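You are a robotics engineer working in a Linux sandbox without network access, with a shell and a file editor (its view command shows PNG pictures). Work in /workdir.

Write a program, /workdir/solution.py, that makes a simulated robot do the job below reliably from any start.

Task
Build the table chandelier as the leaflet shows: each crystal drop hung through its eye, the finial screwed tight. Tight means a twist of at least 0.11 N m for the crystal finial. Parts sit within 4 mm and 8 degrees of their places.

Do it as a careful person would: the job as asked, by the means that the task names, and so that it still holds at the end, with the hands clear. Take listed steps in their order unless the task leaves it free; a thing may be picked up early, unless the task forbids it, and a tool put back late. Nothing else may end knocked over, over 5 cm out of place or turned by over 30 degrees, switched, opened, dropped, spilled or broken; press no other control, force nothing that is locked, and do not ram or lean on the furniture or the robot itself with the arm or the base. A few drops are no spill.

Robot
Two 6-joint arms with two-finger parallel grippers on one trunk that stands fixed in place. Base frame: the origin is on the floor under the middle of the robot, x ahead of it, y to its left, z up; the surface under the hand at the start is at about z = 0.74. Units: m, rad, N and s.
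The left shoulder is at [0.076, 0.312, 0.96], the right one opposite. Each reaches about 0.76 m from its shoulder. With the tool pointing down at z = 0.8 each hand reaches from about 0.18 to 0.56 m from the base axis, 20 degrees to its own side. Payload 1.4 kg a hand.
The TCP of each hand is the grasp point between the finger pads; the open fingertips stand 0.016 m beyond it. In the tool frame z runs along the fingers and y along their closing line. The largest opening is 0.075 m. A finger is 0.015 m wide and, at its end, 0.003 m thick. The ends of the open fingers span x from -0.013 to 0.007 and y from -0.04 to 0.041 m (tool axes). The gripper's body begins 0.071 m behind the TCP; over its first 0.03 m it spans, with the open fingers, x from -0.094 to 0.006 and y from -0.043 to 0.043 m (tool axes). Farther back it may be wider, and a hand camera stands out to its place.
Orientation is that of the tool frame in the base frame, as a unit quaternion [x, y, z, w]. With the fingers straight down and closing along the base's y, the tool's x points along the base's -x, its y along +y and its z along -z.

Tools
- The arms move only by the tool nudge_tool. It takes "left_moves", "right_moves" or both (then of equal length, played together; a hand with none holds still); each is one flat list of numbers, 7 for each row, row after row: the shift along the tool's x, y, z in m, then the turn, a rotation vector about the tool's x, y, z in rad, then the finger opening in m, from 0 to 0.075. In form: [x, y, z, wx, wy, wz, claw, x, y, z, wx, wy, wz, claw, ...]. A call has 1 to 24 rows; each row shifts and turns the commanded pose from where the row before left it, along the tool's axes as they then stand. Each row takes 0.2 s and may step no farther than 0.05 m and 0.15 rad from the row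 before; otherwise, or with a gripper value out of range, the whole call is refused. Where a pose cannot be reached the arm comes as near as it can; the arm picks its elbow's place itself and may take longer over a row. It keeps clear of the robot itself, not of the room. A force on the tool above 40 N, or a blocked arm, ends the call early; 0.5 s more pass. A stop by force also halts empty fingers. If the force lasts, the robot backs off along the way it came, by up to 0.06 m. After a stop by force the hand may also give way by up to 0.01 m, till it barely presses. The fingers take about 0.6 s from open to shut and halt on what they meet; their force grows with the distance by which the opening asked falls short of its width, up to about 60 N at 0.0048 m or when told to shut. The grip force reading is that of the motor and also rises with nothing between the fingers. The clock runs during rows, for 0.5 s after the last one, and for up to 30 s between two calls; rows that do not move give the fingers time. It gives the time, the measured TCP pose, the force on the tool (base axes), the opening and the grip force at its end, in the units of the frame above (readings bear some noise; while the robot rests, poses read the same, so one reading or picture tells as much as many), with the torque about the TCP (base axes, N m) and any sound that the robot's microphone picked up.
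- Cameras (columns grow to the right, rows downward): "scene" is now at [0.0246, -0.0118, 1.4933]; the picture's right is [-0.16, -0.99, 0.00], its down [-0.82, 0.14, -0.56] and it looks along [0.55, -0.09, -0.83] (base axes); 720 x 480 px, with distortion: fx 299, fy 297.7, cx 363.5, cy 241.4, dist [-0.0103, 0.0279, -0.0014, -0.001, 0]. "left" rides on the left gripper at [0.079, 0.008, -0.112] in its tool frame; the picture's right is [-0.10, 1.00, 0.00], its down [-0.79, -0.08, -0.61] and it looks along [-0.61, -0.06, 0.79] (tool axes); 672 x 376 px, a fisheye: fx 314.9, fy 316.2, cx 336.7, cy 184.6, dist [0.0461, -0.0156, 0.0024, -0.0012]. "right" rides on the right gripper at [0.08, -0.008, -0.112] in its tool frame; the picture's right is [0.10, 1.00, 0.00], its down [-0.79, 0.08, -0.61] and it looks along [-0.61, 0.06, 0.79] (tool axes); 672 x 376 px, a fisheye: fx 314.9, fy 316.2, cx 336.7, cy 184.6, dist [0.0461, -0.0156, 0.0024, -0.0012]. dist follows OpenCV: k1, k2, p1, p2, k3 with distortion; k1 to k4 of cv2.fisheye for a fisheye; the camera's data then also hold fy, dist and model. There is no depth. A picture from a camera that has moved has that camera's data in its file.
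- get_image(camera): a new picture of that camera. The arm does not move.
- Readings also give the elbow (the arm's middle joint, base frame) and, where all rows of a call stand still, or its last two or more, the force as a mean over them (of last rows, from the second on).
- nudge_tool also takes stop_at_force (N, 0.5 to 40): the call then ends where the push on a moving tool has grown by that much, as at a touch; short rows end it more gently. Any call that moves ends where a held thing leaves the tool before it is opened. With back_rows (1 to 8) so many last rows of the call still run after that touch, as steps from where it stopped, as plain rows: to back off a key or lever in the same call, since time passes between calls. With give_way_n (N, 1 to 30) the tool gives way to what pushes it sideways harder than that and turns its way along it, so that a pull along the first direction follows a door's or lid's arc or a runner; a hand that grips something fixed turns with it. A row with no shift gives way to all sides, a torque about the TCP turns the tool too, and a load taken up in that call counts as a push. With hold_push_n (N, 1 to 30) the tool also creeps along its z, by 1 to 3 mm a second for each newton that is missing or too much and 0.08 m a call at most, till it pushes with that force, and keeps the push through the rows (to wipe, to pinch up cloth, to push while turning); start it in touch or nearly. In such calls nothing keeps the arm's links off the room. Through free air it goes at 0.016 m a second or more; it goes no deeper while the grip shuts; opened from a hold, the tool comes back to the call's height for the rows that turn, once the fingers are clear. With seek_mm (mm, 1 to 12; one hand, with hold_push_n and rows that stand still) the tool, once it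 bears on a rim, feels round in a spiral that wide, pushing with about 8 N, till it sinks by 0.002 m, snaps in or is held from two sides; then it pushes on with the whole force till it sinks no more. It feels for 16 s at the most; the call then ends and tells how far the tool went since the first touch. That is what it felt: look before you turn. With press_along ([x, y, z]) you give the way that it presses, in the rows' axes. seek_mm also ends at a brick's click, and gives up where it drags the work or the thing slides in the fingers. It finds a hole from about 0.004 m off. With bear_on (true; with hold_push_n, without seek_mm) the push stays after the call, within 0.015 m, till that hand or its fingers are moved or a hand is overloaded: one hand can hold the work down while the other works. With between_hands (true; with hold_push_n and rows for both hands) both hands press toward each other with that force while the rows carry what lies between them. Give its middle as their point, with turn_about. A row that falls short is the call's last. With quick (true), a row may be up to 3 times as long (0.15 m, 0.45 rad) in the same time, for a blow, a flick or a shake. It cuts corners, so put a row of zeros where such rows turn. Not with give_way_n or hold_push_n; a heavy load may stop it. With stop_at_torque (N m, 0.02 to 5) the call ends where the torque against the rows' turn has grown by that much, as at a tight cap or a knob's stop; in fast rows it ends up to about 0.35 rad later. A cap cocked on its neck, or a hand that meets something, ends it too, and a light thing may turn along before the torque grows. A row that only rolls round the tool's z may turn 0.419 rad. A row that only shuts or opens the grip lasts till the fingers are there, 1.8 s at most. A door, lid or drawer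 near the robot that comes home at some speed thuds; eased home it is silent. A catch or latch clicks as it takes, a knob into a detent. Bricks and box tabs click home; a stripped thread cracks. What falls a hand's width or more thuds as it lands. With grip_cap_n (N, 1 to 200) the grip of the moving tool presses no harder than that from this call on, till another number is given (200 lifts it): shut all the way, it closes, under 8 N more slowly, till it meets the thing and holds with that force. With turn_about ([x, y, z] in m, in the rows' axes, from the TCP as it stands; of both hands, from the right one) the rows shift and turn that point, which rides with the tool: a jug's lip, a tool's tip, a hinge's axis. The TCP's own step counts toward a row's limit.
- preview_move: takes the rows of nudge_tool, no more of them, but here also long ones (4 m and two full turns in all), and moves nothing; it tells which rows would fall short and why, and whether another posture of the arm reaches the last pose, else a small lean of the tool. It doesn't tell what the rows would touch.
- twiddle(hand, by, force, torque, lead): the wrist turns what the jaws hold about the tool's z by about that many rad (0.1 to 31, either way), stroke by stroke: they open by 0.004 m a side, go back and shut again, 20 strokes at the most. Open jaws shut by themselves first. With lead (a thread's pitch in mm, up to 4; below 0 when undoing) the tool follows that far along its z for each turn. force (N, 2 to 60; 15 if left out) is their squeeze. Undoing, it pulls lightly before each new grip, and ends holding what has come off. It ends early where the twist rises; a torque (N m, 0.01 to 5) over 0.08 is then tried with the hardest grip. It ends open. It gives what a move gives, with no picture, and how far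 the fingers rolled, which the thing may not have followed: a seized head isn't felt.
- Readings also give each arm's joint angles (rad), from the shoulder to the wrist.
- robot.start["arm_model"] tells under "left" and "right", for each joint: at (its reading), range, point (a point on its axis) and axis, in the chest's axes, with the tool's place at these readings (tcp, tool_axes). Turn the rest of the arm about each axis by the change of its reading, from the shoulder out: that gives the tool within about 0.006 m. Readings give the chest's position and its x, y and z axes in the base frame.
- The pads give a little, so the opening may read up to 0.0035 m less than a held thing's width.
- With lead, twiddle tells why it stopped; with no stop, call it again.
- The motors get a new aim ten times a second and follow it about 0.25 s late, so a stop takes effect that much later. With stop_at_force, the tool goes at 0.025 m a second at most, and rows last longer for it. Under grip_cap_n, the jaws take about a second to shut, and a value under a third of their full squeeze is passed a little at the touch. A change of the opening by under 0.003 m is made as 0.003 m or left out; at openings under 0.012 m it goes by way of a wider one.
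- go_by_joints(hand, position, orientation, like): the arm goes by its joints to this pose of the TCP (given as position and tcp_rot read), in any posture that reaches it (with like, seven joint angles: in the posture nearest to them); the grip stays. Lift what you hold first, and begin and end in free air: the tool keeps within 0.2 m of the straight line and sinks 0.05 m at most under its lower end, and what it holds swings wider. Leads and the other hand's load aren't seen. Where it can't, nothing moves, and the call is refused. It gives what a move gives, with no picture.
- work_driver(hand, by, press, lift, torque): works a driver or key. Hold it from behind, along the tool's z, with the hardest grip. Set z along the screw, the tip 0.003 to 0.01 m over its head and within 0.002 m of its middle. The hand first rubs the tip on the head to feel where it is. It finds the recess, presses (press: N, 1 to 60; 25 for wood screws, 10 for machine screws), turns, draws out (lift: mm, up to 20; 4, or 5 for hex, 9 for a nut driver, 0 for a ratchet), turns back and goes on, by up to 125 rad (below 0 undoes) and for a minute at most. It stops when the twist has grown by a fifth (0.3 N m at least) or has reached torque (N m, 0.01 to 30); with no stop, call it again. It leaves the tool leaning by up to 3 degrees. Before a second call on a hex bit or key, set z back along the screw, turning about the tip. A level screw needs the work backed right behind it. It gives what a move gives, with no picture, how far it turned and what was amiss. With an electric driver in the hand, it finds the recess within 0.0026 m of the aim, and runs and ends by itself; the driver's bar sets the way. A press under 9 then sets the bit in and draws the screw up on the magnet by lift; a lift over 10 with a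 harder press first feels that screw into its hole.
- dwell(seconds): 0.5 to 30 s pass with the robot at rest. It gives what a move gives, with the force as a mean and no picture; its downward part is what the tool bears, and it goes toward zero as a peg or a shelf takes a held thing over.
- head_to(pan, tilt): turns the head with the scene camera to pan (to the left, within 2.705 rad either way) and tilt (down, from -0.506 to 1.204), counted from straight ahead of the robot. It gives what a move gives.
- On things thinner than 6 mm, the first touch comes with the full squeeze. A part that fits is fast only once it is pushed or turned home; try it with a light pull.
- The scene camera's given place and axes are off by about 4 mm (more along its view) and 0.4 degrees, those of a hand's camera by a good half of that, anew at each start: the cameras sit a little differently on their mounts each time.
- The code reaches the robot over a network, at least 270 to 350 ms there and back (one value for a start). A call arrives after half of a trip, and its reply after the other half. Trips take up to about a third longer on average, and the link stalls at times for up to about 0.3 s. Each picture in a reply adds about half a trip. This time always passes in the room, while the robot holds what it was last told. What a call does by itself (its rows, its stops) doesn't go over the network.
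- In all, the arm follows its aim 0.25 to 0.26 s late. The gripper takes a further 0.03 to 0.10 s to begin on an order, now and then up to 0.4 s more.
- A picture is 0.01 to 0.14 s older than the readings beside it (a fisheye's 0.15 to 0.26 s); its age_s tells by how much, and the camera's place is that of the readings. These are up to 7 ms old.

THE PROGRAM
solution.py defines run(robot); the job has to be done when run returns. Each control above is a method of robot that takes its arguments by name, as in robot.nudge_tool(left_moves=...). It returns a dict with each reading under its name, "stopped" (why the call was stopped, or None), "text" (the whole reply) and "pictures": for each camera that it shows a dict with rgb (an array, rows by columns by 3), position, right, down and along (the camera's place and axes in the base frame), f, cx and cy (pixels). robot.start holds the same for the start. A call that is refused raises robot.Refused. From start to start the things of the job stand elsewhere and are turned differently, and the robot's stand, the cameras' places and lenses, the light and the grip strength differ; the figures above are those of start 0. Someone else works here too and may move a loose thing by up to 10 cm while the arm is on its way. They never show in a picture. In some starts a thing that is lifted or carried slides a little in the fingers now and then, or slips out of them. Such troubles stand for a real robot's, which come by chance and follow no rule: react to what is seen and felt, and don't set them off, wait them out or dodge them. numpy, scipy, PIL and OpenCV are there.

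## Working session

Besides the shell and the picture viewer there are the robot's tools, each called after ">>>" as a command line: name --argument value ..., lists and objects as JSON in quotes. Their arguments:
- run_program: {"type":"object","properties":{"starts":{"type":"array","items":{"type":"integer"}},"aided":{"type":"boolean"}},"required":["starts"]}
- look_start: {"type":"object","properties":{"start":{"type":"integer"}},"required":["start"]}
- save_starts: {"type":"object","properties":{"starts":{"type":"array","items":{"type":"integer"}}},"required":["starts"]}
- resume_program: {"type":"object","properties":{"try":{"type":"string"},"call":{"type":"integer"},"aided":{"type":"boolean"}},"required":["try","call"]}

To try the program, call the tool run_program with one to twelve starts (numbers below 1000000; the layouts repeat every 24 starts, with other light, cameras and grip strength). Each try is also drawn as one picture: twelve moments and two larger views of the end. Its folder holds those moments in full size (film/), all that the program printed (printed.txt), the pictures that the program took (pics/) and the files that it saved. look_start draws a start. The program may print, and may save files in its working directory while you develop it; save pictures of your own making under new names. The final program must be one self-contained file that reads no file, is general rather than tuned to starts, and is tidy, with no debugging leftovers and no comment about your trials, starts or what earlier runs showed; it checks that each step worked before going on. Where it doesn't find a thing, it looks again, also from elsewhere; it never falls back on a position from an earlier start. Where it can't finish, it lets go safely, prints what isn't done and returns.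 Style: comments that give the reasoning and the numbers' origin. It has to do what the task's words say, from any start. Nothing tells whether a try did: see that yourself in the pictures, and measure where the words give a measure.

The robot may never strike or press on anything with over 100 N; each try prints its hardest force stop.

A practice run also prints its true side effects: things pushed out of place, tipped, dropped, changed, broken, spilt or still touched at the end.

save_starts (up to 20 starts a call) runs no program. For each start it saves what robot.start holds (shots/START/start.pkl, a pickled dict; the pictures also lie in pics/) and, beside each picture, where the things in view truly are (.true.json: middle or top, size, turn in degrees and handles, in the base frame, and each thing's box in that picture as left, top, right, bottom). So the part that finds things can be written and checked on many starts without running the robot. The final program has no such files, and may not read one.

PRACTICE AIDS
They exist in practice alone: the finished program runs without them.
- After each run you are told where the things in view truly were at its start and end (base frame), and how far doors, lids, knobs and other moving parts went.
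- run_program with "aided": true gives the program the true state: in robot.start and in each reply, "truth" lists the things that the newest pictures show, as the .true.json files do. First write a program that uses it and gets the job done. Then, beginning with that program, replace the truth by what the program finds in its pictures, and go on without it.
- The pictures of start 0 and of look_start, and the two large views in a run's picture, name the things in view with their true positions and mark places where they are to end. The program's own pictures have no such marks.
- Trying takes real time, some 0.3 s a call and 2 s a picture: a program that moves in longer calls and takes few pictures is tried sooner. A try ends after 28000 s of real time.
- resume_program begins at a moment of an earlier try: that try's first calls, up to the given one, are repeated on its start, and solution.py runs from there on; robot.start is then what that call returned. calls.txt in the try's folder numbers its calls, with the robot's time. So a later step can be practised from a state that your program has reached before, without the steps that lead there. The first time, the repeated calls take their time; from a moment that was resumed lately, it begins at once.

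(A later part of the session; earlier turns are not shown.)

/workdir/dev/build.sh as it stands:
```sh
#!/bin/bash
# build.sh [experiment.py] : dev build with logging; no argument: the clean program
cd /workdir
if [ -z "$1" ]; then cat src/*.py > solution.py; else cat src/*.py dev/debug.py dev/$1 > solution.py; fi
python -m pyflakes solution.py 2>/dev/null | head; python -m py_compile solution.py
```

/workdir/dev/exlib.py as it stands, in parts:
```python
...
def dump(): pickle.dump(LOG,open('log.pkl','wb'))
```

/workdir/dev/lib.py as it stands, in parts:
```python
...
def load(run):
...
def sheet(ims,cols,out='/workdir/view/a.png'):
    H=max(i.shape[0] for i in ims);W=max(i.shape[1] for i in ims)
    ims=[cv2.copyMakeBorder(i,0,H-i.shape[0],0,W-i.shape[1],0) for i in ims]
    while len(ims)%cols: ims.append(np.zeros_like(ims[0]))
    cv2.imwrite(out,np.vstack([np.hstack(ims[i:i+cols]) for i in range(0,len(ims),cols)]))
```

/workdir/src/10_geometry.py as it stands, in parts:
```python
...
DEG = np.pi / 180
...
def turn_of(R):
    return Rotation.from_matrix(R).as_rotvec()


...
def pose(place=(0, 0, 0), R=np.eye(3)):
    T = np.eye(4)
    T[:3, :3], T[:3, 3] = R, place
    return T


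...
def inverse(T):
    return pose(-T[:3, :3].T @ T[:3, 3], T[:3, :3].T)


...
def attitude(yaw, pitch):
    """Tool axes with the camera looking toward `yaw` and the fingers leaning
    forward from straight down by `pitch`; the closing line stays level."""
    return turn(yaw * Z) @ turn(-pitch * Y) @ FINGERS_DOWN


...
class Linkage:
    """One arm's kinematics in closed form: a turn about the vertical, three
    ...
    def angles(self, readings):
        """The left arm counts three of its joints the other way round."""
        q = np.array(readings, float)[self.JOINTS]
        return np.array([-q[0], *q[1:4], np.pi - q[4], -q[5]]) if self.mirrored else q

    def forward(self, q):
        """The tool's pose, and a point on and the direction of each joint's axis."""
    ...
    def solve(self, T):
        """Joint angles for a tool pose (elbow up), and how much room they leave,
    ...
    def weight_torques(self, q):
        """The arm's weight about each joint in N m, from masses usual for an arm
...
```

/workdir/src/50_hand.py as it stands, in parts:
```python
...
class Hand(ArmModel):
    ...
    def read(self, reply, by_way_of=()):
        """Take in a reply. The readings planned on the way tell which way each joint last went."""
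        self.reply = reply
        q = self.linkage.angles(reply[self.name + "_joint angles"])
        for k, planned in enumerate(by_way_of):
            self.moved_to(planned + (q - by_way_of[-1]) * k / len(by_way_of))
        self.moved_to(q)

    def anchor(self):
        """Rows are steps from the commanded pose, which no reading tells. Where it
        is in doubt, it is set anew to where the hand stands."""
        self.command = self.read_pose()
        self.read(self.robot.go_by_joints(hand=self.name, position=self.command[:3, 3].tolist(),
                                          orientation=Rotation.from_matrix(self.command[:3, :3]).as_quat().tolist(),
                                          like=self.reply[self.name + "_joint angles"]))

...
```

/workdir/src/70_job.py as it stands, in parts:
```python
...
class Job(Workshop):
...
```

View /workdir/view/a.png

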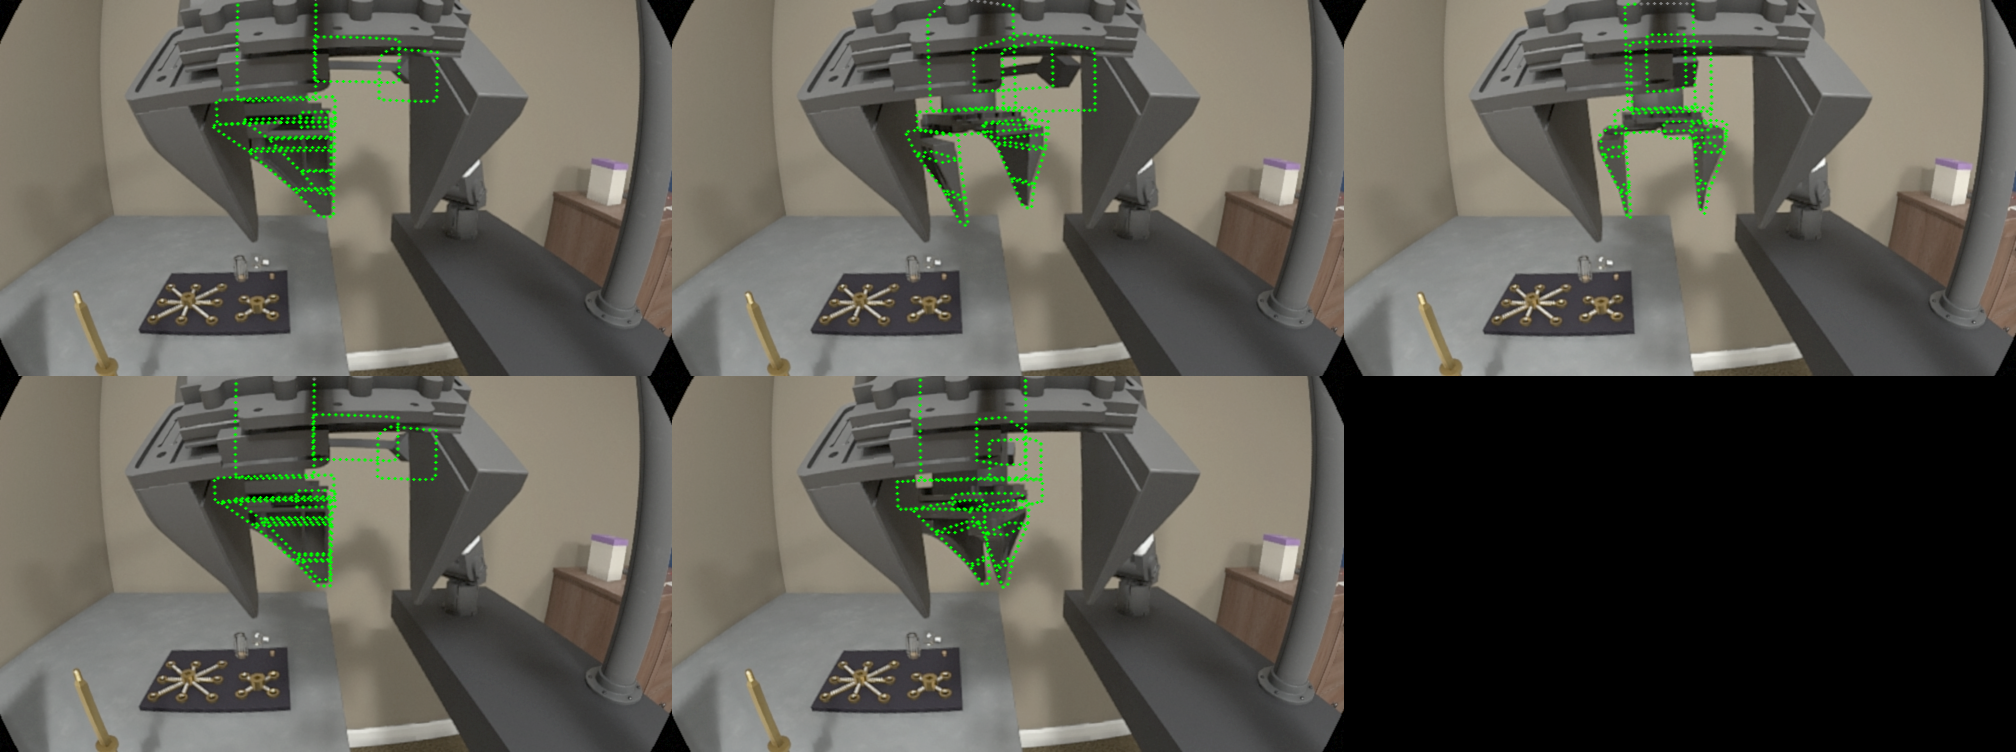

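```bash
cd /workdir; cat >> dev/lib.py <<'E'
COL=[(200,0,0),(0,140,255),(0,160,0),(0,0,220),(180,0,180),(0,180,180),(90,90,90),(0,0,0)]
class Plot:
    def __init__(s,xr,yr,title='',size=(320,260),gx=10,gy=10):
        s.im=np.full((size[1],size[0],3),255,np.uint8); s.xr,s.yr,s.size=xr,yr,size
        for x in np.arange(np.ceil(xr[0]/gx)*gx,xr[1],gx): cv2.line(s.im,s.p(x,yr[0]),s.p(x,yr[1]),(120,)*3 if abs(x)<1e-9 else (225,)*3)
        for y in np.arange(np.ceil(yr[0]/gy)*gy,yr[1],gy): cv2.line(s.im,s.p(xr[0],y),s.p(xr[1],y),(120,)*3 if abs(y)<1e-9 else (225,)*3)
        cv2.rectangle(s.im,(0,0),(size[0]-1,size[1]-1),(0,0,0)); cv2.putText(s.im,title,(4,14),0,0.45,(0,0,0),1)
    def p(s,x,y): return (int(np.clip((x-s.xr[0])/(s.xr[1]-s.xr[0]),0.005,0.995)*s.size[0]),int(np.clip((s.yr[1]-y)/(s.yr[1]-s.yr[0]),0.005,0.995)*s.size[1]))
    def dot(s,x,y,c=0,r=2): cv2.circle(s.im,s.p(x,y),r,COL[c%8],-1,cv2.LINE_AA)
    def line(s,xs,ys,c=0):
        for k in range(len(xs)-1): cv2.line(s.im,s.p(xs[k],ys[k]),s.p(xs[k+1],ys[k+1]),COL[c%8],1,cv2.LINE_AA)
E
cat > dev/j2.py <<'E'
exec(open('/workdir/dev/lib.py').read())
ims=[]
for a,(run,hi) in enumerate(product(('011_start8','011_start3'),(0,1))):
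    D,am,ch=pickle.load(open(f'runs/{run}/ident.pkl','rb')); h=('left','right')[hi]
    L=Linkage(am[h],np.array(ch)); prev=None; P=-1; R=[]
    for k,(Q,r) in enumerate(D):
        q=L.angles(r[h+'_joint angles'])
        if Q is None: continue
        if len(Q[0])>15: P+=1
        cmd=Q[hi][-1]
        q2=L.angles(D[k+1][1][h+'_joint angles']) if k+1<len(D) and D[k+1][0] is None else None
        if prev is not None and len(Q[0])<15: R.append((P,(q-prev)*1e3,(cmd-q)*1e3,None if q2 is None else (cmd-q2)*1e3,len(Q[0])))
        prev=q if q2 is None else q2
    for j in range(6):
        p=Plot((-50,50),(-35,35),f'{run} {h} J{j+1}')
        for P,dq,e,e2,n in R:
            p.dot(dq[j],e[j],P)
            if e2 is not None: p.line([dq[j]]*2,[e[j],e2[j]],P)
        ims.append(p.im)
sheet(ims,6)
E
python dev/j2.py
```

```text
(no output)
```

View /workdir/view/a.png

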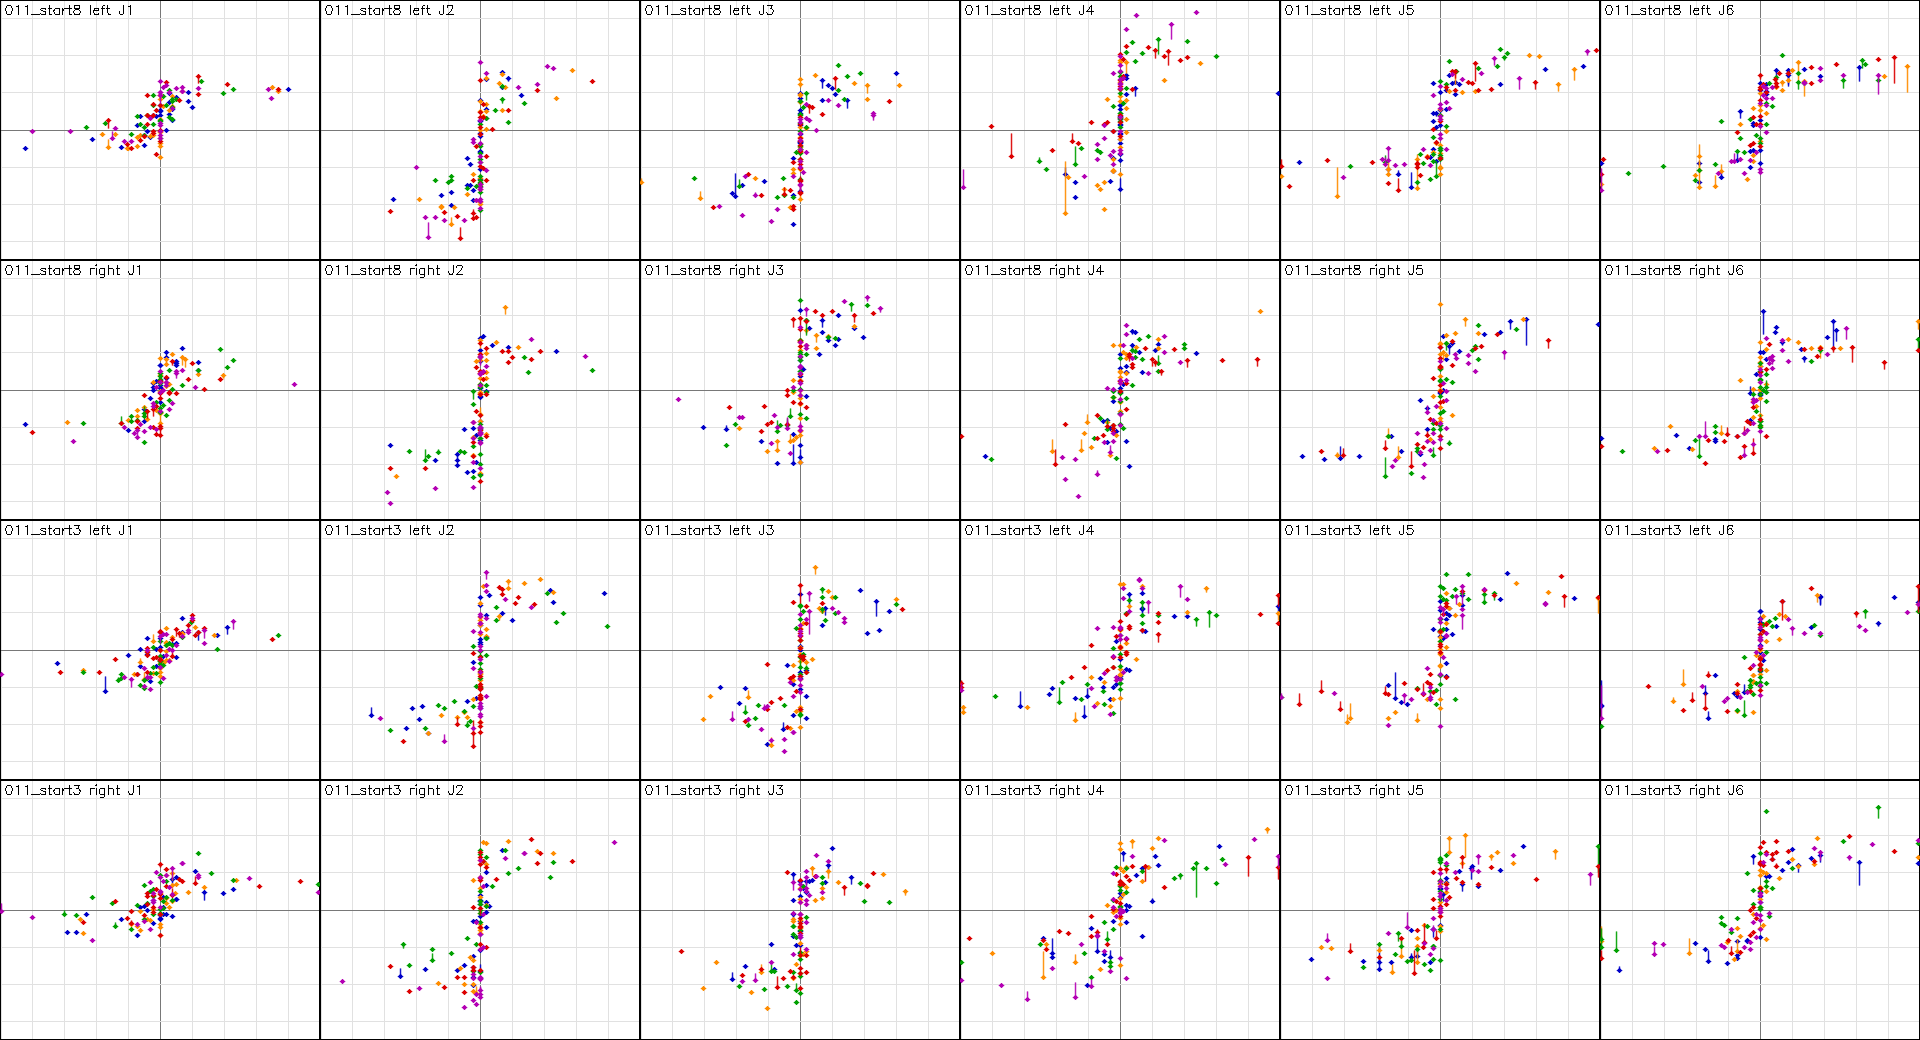

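```bash
cd /workdir; cat > dev/j3.py <<'E'
exec(open('/workdir/dev/lib.py').read())
ims=[]
def data(run,hi):
    D,am,ch=pickle.load(open(f'runs/{run}/ident.pkl','rb')); h=('left','right')[hi]
    L=Linkage(am[h],np.array(ch)); prev=None; P=-1; R=[]
    for k,(Q,r) in enumerate(D):
        q=L.angles(r[h+'_joint angles'])
        if Q is None: continue
        if len(Q[0])>15: P+=1
        cmd=Q[hi][-1]
        q2=L.angles(D[k+1][1][h+'_joint angles']) if k+1<len(D) and D[k+1][0] is None else None
        if prev is not None and len(Q[0])<15: R.append(np.r_[P,r['t'],len(Q[0]),q2 is not None,q,q-prev,cmd-(q if q2 is None else q2),cmd-pc,L.weight_torques(q)])
        prev=q if q2 is None else q2; pc=cmd
    return np.array(R)
if __name__=='__main__':
  for a,(run,hi) in enumerate(product(('011_start8','011_start3'),(0,1))):
    R=data(run,hi)
    for j in range(6):
        q,dq,e=R[:,4+j],R[:,10+j],R[:,16+j]; m=np.abs(dq)>0.004
        A=np.c_[np.ones(m.sum()),np.sign(dq[m])]; c=np.linalg.lstsq(A,e[m],rcond=None)[0]; res=e[m]-A@c
        out=[]
        for name,x,ws in (('q',q[m],np.arange(2,700,0.25)),('t',R[m,1],np.arange(0.01,3,0.002))):
            best=[]
            for w in ws:
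                B=np.c_[A,np.sin(w*x),np.cos(w*x)]; cc=np.linalg.lstsq(B,e[m],rcond=None)[0]; best.append(np.std(e[m]-B@cc))
            out.append('%s w=%.2f -> %.1f'%(name,ws[np.argmin(best)],min(best)*1e3))
        A2=np.c_[A,R[m,3]*np.sign(dq[m]),R[m,28+j],dq[m]/R[m,2]]; c2=np.linalg.lstsq(A2,e[m],rcond=None)[0]
        print(run,hi,'J%d'%(j+1),'n',m.sum(),'b,f',c*1e3,'sd %.1f'%(res.std()*1e3),out,'| dwell,grav,speed',c2[2:]*1e3,'%.1f'%(1e3*np.std(e[m]-A2@c2)))
E
python dev/j3.py
```

```text
011_start8 0 J1 n 71 b,f [4.1  4.88] sd 2.9 ['q w=90.25 -> 2.7', 't w=0.11 -> 2.6'] | dwell,grav,speed [ 0.29  0.   96.67] 2.8
011_start8 0 J2 n 46 b,f [-4.76 15.08] sd 4.5 ['q w=596.00 -> 4.0', 't w=1.14 -> 3.8'] | dwell,grav,speed [ -1.94  -0.58 -86.98] 4.3
011_start8 0 J3 n 49 b,f [-3.45 12.92] sd 3.9 ['q w=47.50 -> 3.3', 't w=0.01 -> 2.8'] | dwell,grav,speed [-0.53 -2.35 60.41] 3.8
011_start8 0 J4 n 50 b,f [ 6.43 13.15] sd 6.4 ['q w=16.75 -> 5.5', 't w=0.01 -> 5.0'] | dwell,grav,speed [-1.52 -2.14 36.62] 6.4
011_start8 0 J5 n 71 b,f [ 2.6  11.95] sd 3.1 ['q w=198.75 -> 2.8', 't w=2.57 -> 2.8'] | dwell,grav,speed [ -1.71  -6.45 220.71] 2.6
011_start8 0 J6 n 77 b,f [ 2.56 10.78] sd 3.7 ['q w=606.50 -> 3.4', 't w=2.61 -> 3.3'] | dwell,grav,speed [ -2.27 364.23 163.67] 3.3
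011_start8 1 J1 n 61 b,f [-1.94  6.72] sd 3.1 ['q w=17.25 -> 2.7', 't w=0.01 -> 2.6'] | dwell,grav,speed [ -1.49   0.   182.88] 2.9
011_start8 1 J2 n 34 b,f [-4.61 14.79] sd 4.3 ['q w=27.25 -> 3.4', 't w=1.30 -> 3.1'] | dwell,grav,speed [-0.5  -1.27 26.05] 4.0
011_start8 1 J3 n 53 b,f [ 3.87 13.25] sd 4.3 ['q w=23.25 -> 3.9', 't w=0.01 -> 3.1'] | dwell,grav,speed [-0.54 -2.04 87.61] 4.2
011_start8 1 J4 n 66 b,f [-1.77 11.43] sd 4.8 ['q w=560.75 -> 4.4', 't w=1.80 -> 4.4'] | dwell,grav,speed [ -2.37  -0.85 285.28] 4.5
011_start8 1 J5 n 62 b,f [-1.96 13.35] sd 4.8 ['q w=562.50 -> 4.3', 't w=1.32 -> 4.4'] | dwell,grav,speed [ -1.86  -7.73 352.34] 4.3
011_start8 1 J6 n 65 b,f [-1.01 11.77] sd 3.4 ['q w=656.50 -> 3.0', 't w=2.32 -> 3.0'] | dwell,grav,speed [  -1.79 -954.62  132.14] 3.2
011_start3 0 J1 n 73 b,f [-0.69  4.54] sd 2.8 ['q w=40.75 -> 2.5', 't w=2.33 -> 2.5'] | dwell,grav,speed [ -0.76   0.   131.86] 2.7
011_start3 0 J2 n 46 b,f [-2.78 15.85] sd 3.3 ['q w=682.00 -> 3.1', 't w=2.52 -> 2.9'] | dwell,grav,speed [-1.86  0.5  37.72] 3.2
011_start3 0 J3 n 55 b,f [-3.22 13.85] sd 4.8 ['q w=684.75 -> 4.6', 't w=1.43 -> 4.3'] | dwell,grav,speed [  1.35  -2.41 103.78] 4.6
011_start3 0 J4 n 66 b,f [-0.12  9.92] sd 4.7 ['q w=19.00 -> 4.0', 't w=0.01 -> 4.1'] | dwell,grav,speed [-2.75  1.42 83.5 ] 4.4
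011_start3 0 J5 n 61 b,f [ 0.24 12.58] sd 4.9 ['q w=290.25 -> 4.5', 't w=0.53 -> 4.4'] | dwell,grav,speed [ -2.32  -5.93 118.08] 4.7
011_start3 0 J6 n 62 b,f [-1.48 10.18] sd 3.6 ['q w=493.50 -> 3.2', 't w=0.84 -> 3.3'] | dwell,grav,speed [  -1.78 1043.72  242.27] 3.1
011_start3 1 J1 n 74 b,f [2.7  4.22] sd 3.3 ['q w=36.00 -> 2.8', 't w=1.52 -> 2.9'] | dwell,grav,speed [ 0.03  0.   81.75] 3.2
011_start3 1 J2 n 40 b,f [-1.31 15.45] sd 3.9 ['q w=251.75 -> 3.3', 't w=0.36 -> 3.0'] | dwell,grav,speed [ -1.94  -0.98 114.75] 3.5
011_start3 1 J3 n 50 b,f [-4.3  11.84] sd 5.2 ['q w=697.00 -> 5.0', 't w=1.65 -> 4.5'] | dwell,grav,speed [-2.39 -2.04 25.37] 5.0
011_start3 1 J4 n 71 b,f [ 0.18 10.94] sd 5.5 ['q w=92.25 -> 5.0', 't w=2.12 -> 5.0'] | dwell,grav,speed [ -1.43  -0.53 141.63] 5.4
011_start3 1 J5 n 66 b,f [ 0.4  10.27] sd 3.4 ['q w=698.00 -> 3.1', 't w=2.00 -> 3.1'] | dwell,grav,speed [ -1.29  -7.34 167.05] 3.1
011_start3 1 J6 n 70 b,f [ 3.15 11.12] sd 4.1 ['q w=19.00 -> 3.6', 't w=2.36 -> 3.8'] | dwell,grav,speed [ -0.26 -12.06 213.26] 3.9
```

```bash
cd /workdir; cat > dev/j4.py <<'E'
__name__='x'
exec(open('/workdir/dev/j3.py').read())
for a,(run,hi) in enumerate(product(('011_start8',),(0,1))):
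    R=data(run,hi)
    for j in range(6):
        q,dq,e=R[:,4+j],R[:,10+j],R[:,16+j]; m=np.abs(dq)>0.004
        p=Plot((0,R[-1,1]),(-35,35),f'{run} {hi} J{j+1}',size=(640,250),gx=50)
        for k in range(len(R)): p.dot(R[k,1],e[k]*1e3,6 if not m[k] else (0 if dq[k]>0 else 3),3 if m[k] else 1)
        ims.append(p.im)
sheet(ims,3)
for a,(run,hi) in enumerate(product(('011_start8','011_start3'),(0,1))):
    R=data(run,hi); o=[]
    for j in range(6):
        q,dq,e=R[:,4+j],R[:,10+j],R[:,16+j]; m=np.abs(dq)>0.004
        A=np.c_[np.ones(m.sum()),np.sign(dq[m]),R[m,3]*np.sign(dq[m]),dq[m]/R[m,2]]; c=np.linalg.lstsq(A,e[m],rcond=None)[0]; res=e[m]-A@c
        o.append(np.corrcoef(res[1:],res[:-1])[0,1])
    print(np.array(o))
E
python dev/j4.py
```

```text
[0.19 0.15 0.4  0.44 0.16 0.07]
[ 0.24  0.06  0.49  0.07 -0.09  0.01]
[ 0.07  0.26  0.01 -0.   -0.18  0.18]
[ 0.12  0.17  0.08 -0.03 -0.01  0.32]
```

View /workdir/view/a.png

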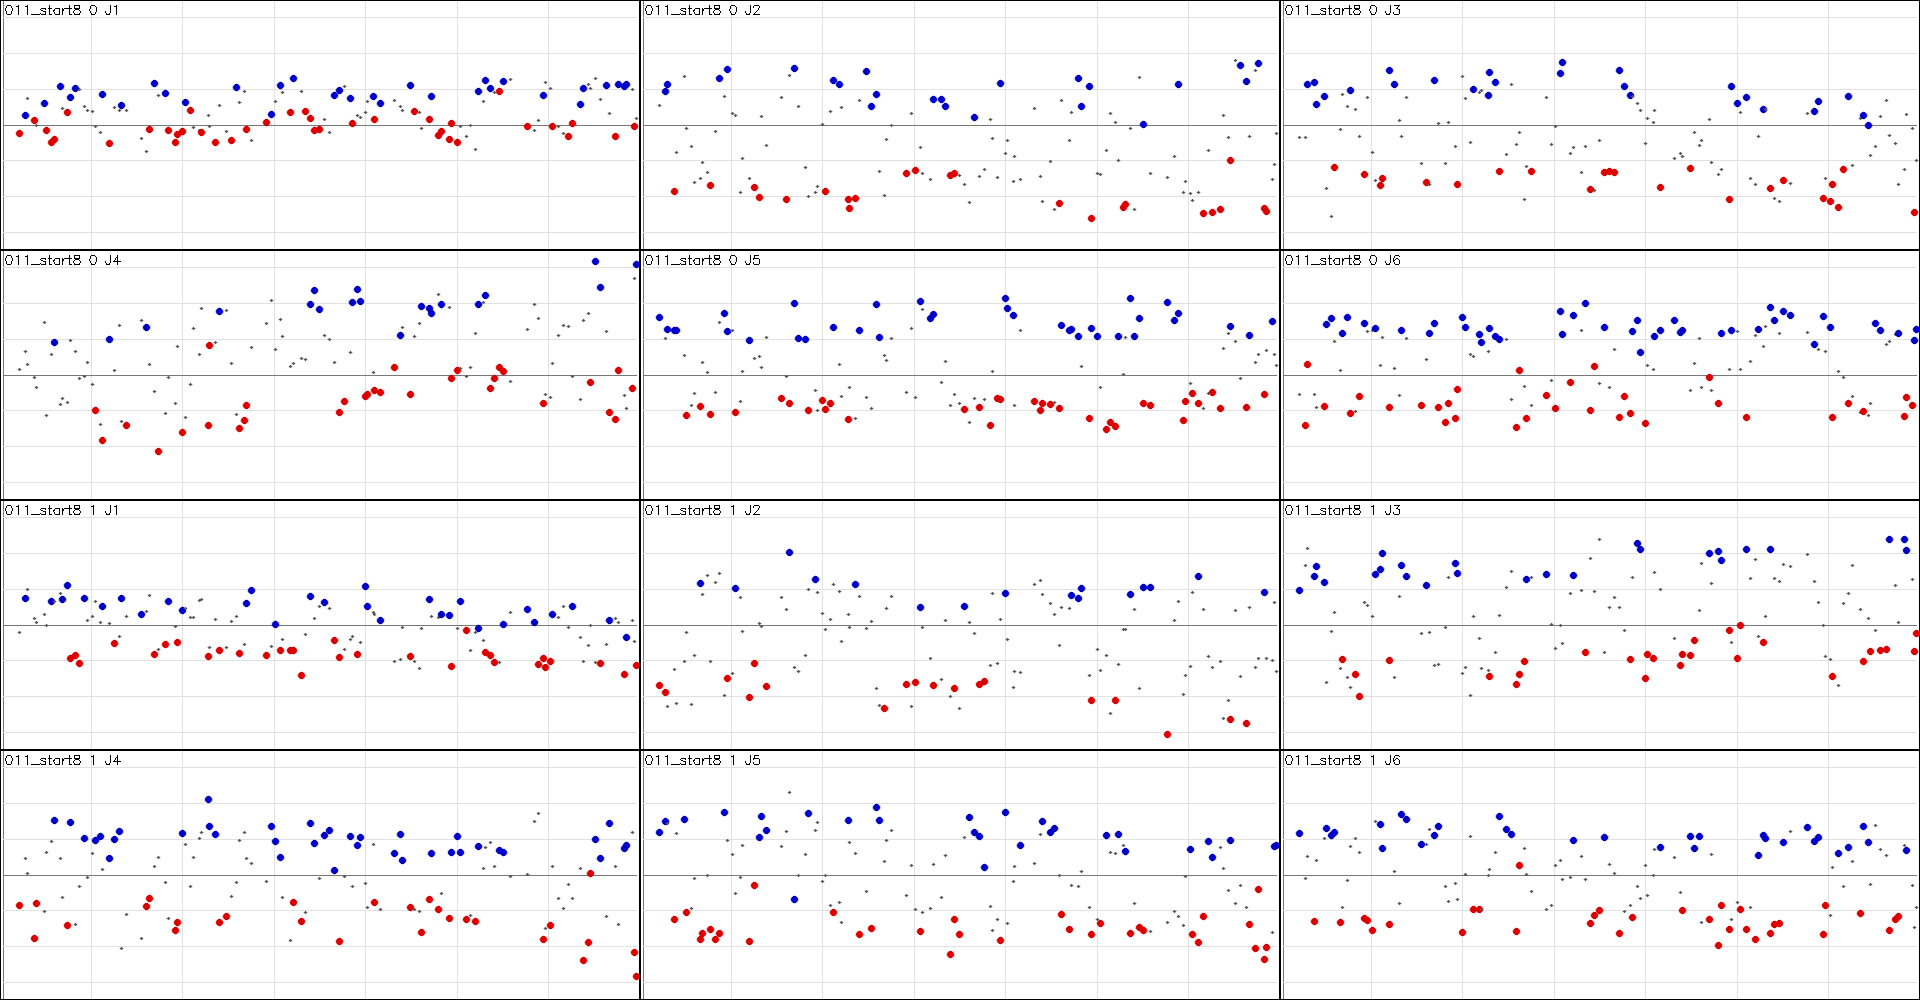

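```bash
cd /workdir; cat > dev/j5.py <<'E'
exec(open('/workdir/dev/lib.py').read())
ims=[]
for a,(run,hi) in enumerate(product(('011_start8','011_start3'),(0,1))):
    D,am,ch=pickle.load(open(f'runs/{run}/ident.pkl','rb')); h=('left','right')[hi]
    L=Linkage(am[h],np.array(ch)); R=[]; prev=None
    for k,(Q,r) in enumerate(D):
        q=L.angles(r[h+'_joint angles'])
        if Q is not None: cmd=Q[hi][-1]; q0=prev if prev is not None else q
        T,p,ax=L.forward(q); J=np.c_[np.cross(ax,T[:3,3]-p),ax]
        tau=J@np.r_[r[h+'_wrist_force'],r[h+'_torque']]
        R.append(np.r_[r['t'],Q is None,cmd-q,tau,q-q0,L.weight_torques(q)]); prev=q
    R=np.array(R); d=R[:,1]>0
    for j in range(6):
        e,tau,dq=R[:,2+j],R[:,8+j],R[:,14+j]
        A=np.c_[np.ones(d.sum()),e[d],R[d,20+j]]; c=np.linalg.lstsq(A,tau[d],rcond=None)[0]
        print(run,h,j+1,c,'res',np.std(tau[d]-A@c).round(3),'as mrad %.1f'%(np.std(tau[d]-A@c)/c[1]*1e3))
        s=[1.2,2.5,2,0.5,0.4,0.3][j]
        p=Plot((-35,35),(-s,s),f'{run} {h} J{j+1}',gy=0.5 if s>1 else 0.1)
        for k in np.flatnonzero(d): p.dot(e[k]*1e3,tau[k],6 if abs(dq[k])<0.004 else (0 if dq[k]>0 else 3))
        ims.append(p.im)
sheet(ims,6)
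E
python dev/j5.py; head -c 1500 runs/011_start8/calls.txt
```

```text
011_start8 left 1 [  0.17 -31.32   0.  ] res 0.201 as mrad -6.4
011_start8 left 2 [-0.23 -7.76  0.05] res 0.418 as mrad -53.9
011_start8 left 3 [ -0.02 -67.14  -0.03] res 0.521 as mrad -7.8
011_start8 left 4 [-0.01 -4.51  0.02] res 0.58 as mrad -128.7
011_start8 left 5 [-0.01 -3.32 -0.14] res 0.125 as mrad -37.7
011_start8 left 6 [ 0.03 -6.99  0.8 ] res 0.056 as mrad -8.0
011_start8 right 1 [ -0.08 -37.5    0.  ] res 0.223 as mrad -5.9
011_start8 right 2 [ -0.37 -11.92   0.08] res 0.465 as mrad -39.0
011_start8 right 3 [  1.66 -67.13  -0.26] res 0.469 as mrad -7.0
011_start8 right 4 [ 0.07 -2.66 -0.03] res 0.588 as mrad -221.3
011_start8 right 5 [ 0.02 -1.57 -0.09] res 0.159 as mrad -101.3
011_start8 right 6 [ -0.02  -5.75 -35.37] res 0.068 as mrad -11.9
011_start3 left 1 [ -0.06 -44.23   0.  ] res 0.232 as mrad -5.2
011_start3 left 2 [-0.5   1.63  0.13] res 0.447 as mrad 273.7
011_start3 left 3 [ -0.78 -70.3    0.13] res 0.439 as mrad -6.2
011_start3 left 4 [-0.21 -1.17  0.41] res 0.665 as mrad -570.5
011_start3 left 5 [ 0.   -1.37  0.18] res 0.146 as mrad -106.4
011_start3 left 6 [ 0.   -4.77  9.85] res 0.07 as mrad -14.8
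011_start3 right 1 [  0.07 -27.25   0.  ] res 0.194 as mrad -7.1
011_start3 right 2 [-0.   -5.78  0.01] res 0.408 as mrad -70.6
011_start3 right 3 [ -0.62 -68.55   0.05] res 0.454 as mrad -6.6
011_start3 right 4 [-0.05 -7.65 -0.18] res 0.54 as mrad -70.6
011_start3 right 5 [-0.01 -2.84 -0.06] res 0.114 as mrad -40.0
011_start3 right 6 [ 0.01 -3.82 10.  ] res 0.059 as mrad -15.5
1 0.9 s go_by_joints
2 2.0 s go_by_joints
3 7.0 s nudge_tool
4 8.9 s dwell
5 10.7 s nudge_tool
6 12.4 s dwell
7 13.7 s nudge_tool
8 15.2 s nudge_tool
9 16.8 s dwell
10 18.7 s nudge_tool
11 20.1 s nudge_tool
12 21.8 s dwell
13 24.2 s nudge_tool
14 25.3 s nudge_tool
15 26.9 s dwell
16 28.4 s nudge_tool
17 30.0 s nudge_tool
18 31.7 s dwell
19 32.9 s nudge_tool
20 34.0 s nudge_tool
21 35.6 s dwell
22 36.9 s nudge_tool
23 38.3 s nudge_tool
24 40.0 s dwell
25 41.4 s nudge_tool
26 43.3 s nudge_tool
27 44.9 s dwell
28 46.4 s nudge_tool
29 47.6 s nudge_tool
30 49.3 s dwell
31 50.7 s nudge_tool
32 52.0 s nudge_tool
33 53.6 s dwell
34 55.1 s nudge_tool
35 56.3 s nudge_tool
36 58.0 s dwell
37 60.0 s nudge_tool
38 62.5 s nudge_tool
39 64.1 s dwell
40 65.2 s nudge_tool
41 66.2 s nudge_tool
42 67.8 s dwell
43 69.1 s nudge_tool
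44 74.2 s nudge_tool
45 76.0 s dwell
46 77.3 s nudge_tool
47 78.9 s dwell
48 80.3 s nudge_tool
49 81.6 s nudge_tool
50 83.2 s dwell
51 84.7 s nudge_tool
52 86.6 s nudge_tool
53 88.2 s dwell
54 90.7 s nudge_tool
55 91.9 s nudge_tool
56 93.6 s dwell
57 96.0 s nudge_tool
58 97.3 s nudge_tool
59 98.9 s dwell
60 100.0 s nudge_tool
61 101.4 s nudge_tool
62 103.1 s dwell
63 104.3 s nudge_tool
64 105.8 s nudge_tool
65 107.4 s dwell
66 109.3 s nudge_tool
67 110.3 s nudge_tool
68 112.0 s dwell
69 113.8 s nudge_tool
70 114.8 s nudge_tool
71 116.5 s dwell
72 118.0 s nudge_tool
73 119.8 s nudge_tool
74 121.4 s dwell
75 123.9 s nudge_tool
76 126.3 s nudge_tool
77 128.0 s dwell
78 1
```

View /workdir/view/a.png

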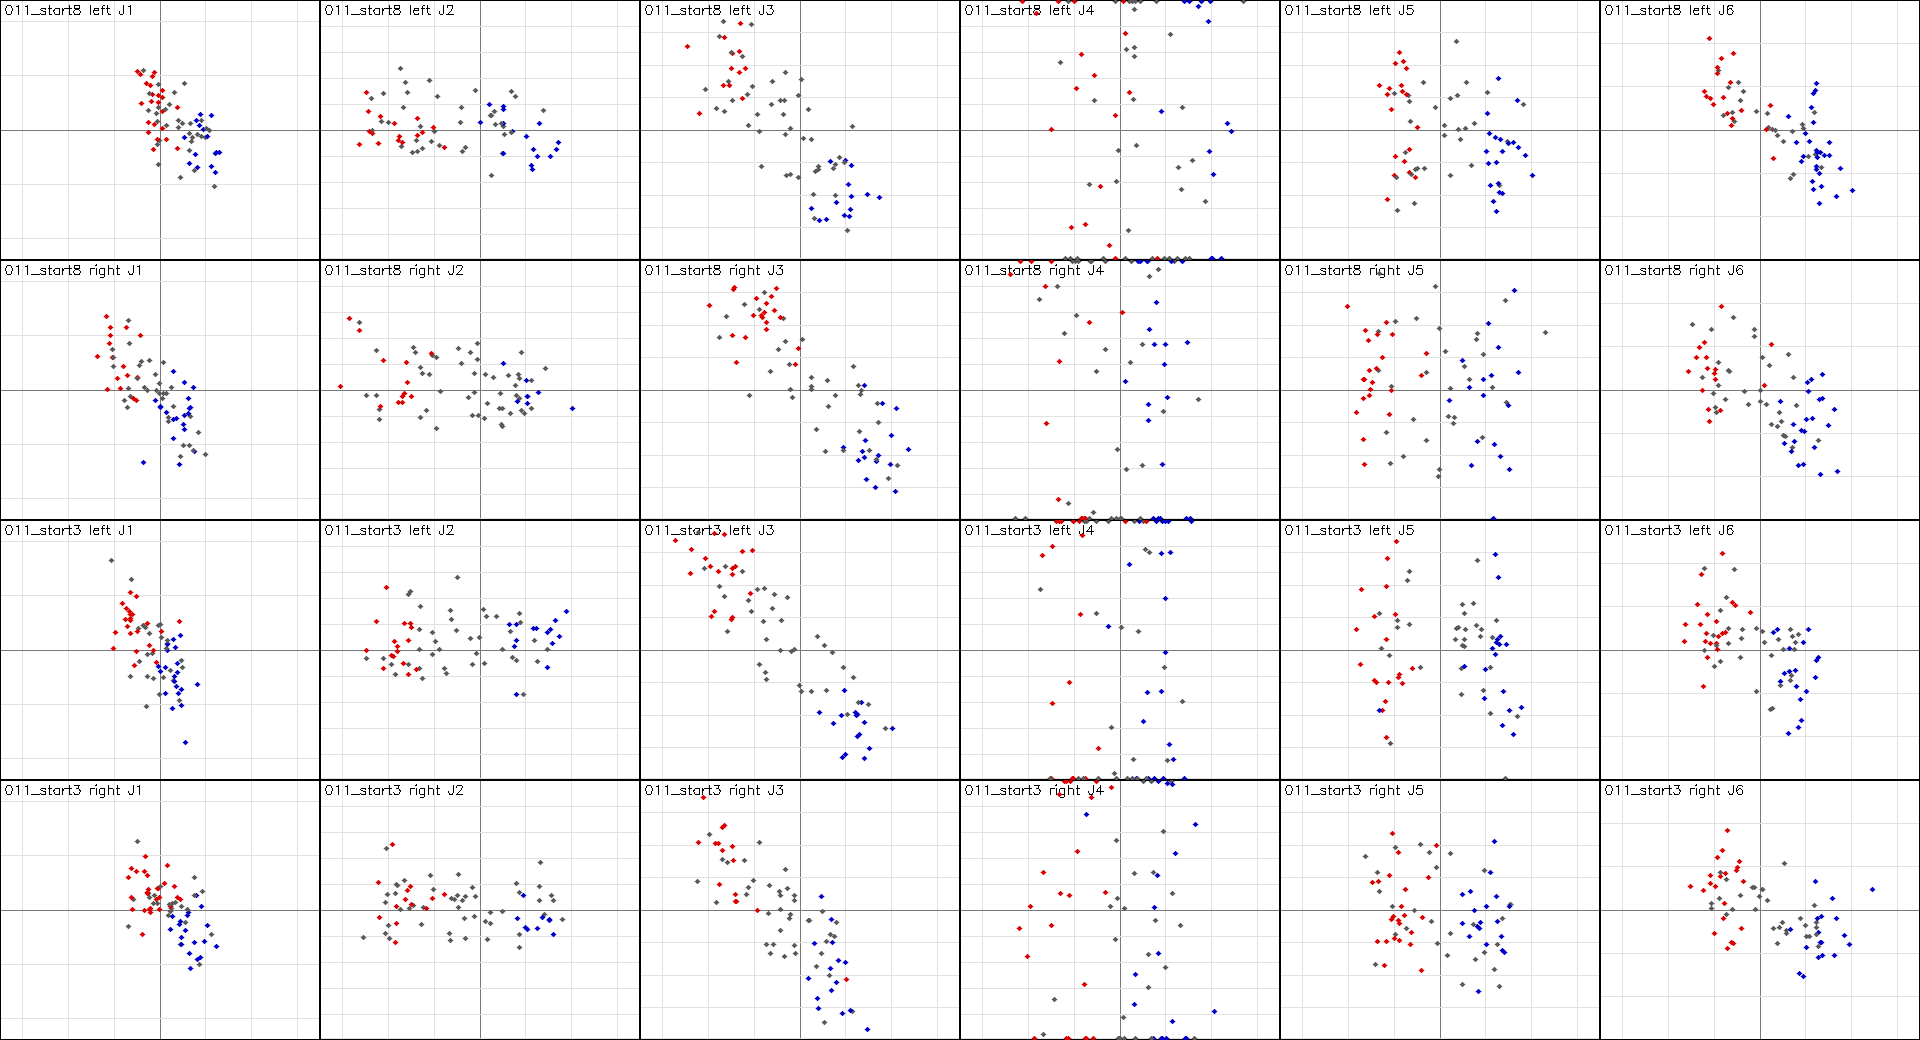

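```bash
cd /workdir; cat > dev/x3.py <<'E'
def experiment(robot):
    j=Job(robot); H=(j.left,j.right); D=[]
    for h in H: h.anchor()
    def go(Q,dwell=0):
        k={}
        for h,qs in zip(H,Q):
            rows=[]
            for q in qs:
                T=h.linkage.forward(q)[0]; s=inverse(h.command)@T; h.command=T; rows+=[*s[:3,3],*turn_of(s[:3,:3]),0.075]
            k[h.name+'_moves']=[float(x) for x in rows]
        r=robot.nudge_tool(**k); D.append((np.array(Q),r))
    cur=[h.linkage.solve(h.command)[0] for h in H]
    base=[h.linkage.solve(pose((0.42,0.3*h.side,1.0),attitude(0,30*DEG)))[0] for h in H]
    s=np.linspace(0,1,22)[1:,None]; s=s*s*(3-2*s)
    go([c+(b-c)*s for c,b in zip(cur,base)])
    seq=np.r_[np.arange(0,60,2.),[60]*8,np.arange(60,0,-2.),[0]*8,np.arange(0,60,2.),np.arange(60,0,-2.)]
    for x in seq: go([[b+x*1e-3] for b in base])
    # the same ramps, with several rows a call
    x0=0
    for x in np.r_[np.arange(0,64,8.),np.arange(64,0,-8.),np.arange(0,64,8.),np.arange(64,-1,-8.)]:
        go([[b+y*1e-3 for y in np.linspace(x0,x,9)[1:]] for b in base]); x0=x
    pickle.dump((D,robot.start['arm_model'],robot.start['chest position']),open('ident.pkl','wb'))
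E
dev/build.sh x3.py
```

```text
(no output)
```

>>> run_program --starts '[8]' --aided true

```text
start 8: the program ran to its end; ended at 235 s after 172 calls; force stops 0; side effects: none; picture: runs/012_start8/film.png
truly, at the start (base frame, m): chandelier foot middle [0.468, 0.005, 0.835], turned -15.0 degrees; large star middle [0.503, -0.228, 0.759], turned -26.0 degrees; crystal spacer middle [0.447, -0.343, 0.775], turned -71.0 degrees; small star middle [0.374, -0.254, 0.759], turned -26.0 degrees; clear crystal drop middle [0.589, 0.294, 0.804], turned -114.0 degrees; clear crystal drop middle [0.571, 0.253, 0.804], turned -114.0 degrees; clear crystal drop middle [0.553, 0.213, 0.804], turned -114.0 degrees; clear crystal drop middle [0.535, 0.173, 0.804], turned -114.0 degrees; pink crystal drop middle [0.521, 0.324, 0.796], turned -114.0 degrees; pink crystal drop middle [0.503, 0.284, 0.796], turned -114.0 degrees; pink crystal drop middle [0.485, 0.244, 0.796], turned -114.0 degrees; pink crystal drop middle [0.467, 0.204, 0.796], turned -114.0 degrees; purple crystal drop middle [0.452, 0.355, 0.788], turned -114.0 degrees; purple crystal drop middle [0.434, 0.315, 0.788], turned -114.0 degrees; purple crystal drop middle [0.416, 0.275, 0.788], turned -114.0 degrees; purple crystal drop middle [0.398, 0.235, 0.788], turned -114.0 degrees
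truly, at the end (base frame, m): chandelier foot middle [0.468, 0.005, 0.835], turned -15.0 degrees; large star middle [0.503, -0.228, 0.759], turned -26.0 degrees; crystal spacer middle [0.447, -0.343, 0.775], turned -71.0 degrees; small star middle [0.374, -0.254, 0.759], turned -26.0 degrees; clear crystal drop middle [0.589, 0.294, 0.804], turned -114.0 degrees; clear crystal drop middle [0.571, 0.253, 0.804], turned -114.0 degrees; clear crystal drop middle [0.553, 0.213, 0.804], turned -114.0 degrees; clear crystal drop middle [0.535, 0.173, 0.804], turned -114.0 degrees; pink crystal drop middle [0.521, 0.324, 0.796], turned -114.0 degrees; pink crystal drop middle [0.503, 0.284, 0.796], turned -114.0 degrees; pink crystal drop middle [0.485, 0.244, 0.796], turned -114.0 degrees; pink crystal drop middle [0.467, 0.204, 0.796], turned -114.0 degrees; purple crystal drop middle [0.452, 0.355, 0.788], turned -114.0 degrees; purple crystal drop middle [0.434, 0.315, 0.788], turned -114.0 degrees; purple crystal drop middle [0.416, 0.275, 0.788], turned -114.0 degrees; purple crystal drop middle [0.398, 0.235, 0.788], turned -114.0 degrees
END ok calls 172 pics 0 t 234.4 cpu 1
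```

```bash
cd /workdir; cat > dev/j6.py <<'E'
exec(open('/workdir/dev/lib.py').read())
ims=[]
D,am,ch=pickle.load(open(f'runs/012_start8/ident.pkl','rb'))
for hi,h in enumerate(('left','right')):
    L=Linkage(am[h],np.array(ch)); c0=D[0][0][hi][-1]
    c=np.array([Q[hi][-1]-c0 for Q,r in D[1:]])*1e3
    q=np.array([L.solve(pose(r[h+'_position'],Rotation.from_quat(r[h+'_tcp_rot']).as_matrix()))[0]-c0 for Q,r in D[1:]])*1e3
    q=np.array([L.angles(r[h+'_joint angles'])-c0 for Q,r in D[1:]])*1e3
    for j in range(6):
        p=Plot((0,170),(-15,70),f'{h} J{j+1}',size=(660,330),gx=10)
        p.line(np.arange(len(c)),c[:,j],6); p.line(np.arange(len(c)),q[:,j],3)
        ims.append(p.im)
sheet(ims,3)
E
python dev/j6.py
```

```text
(no output)
```

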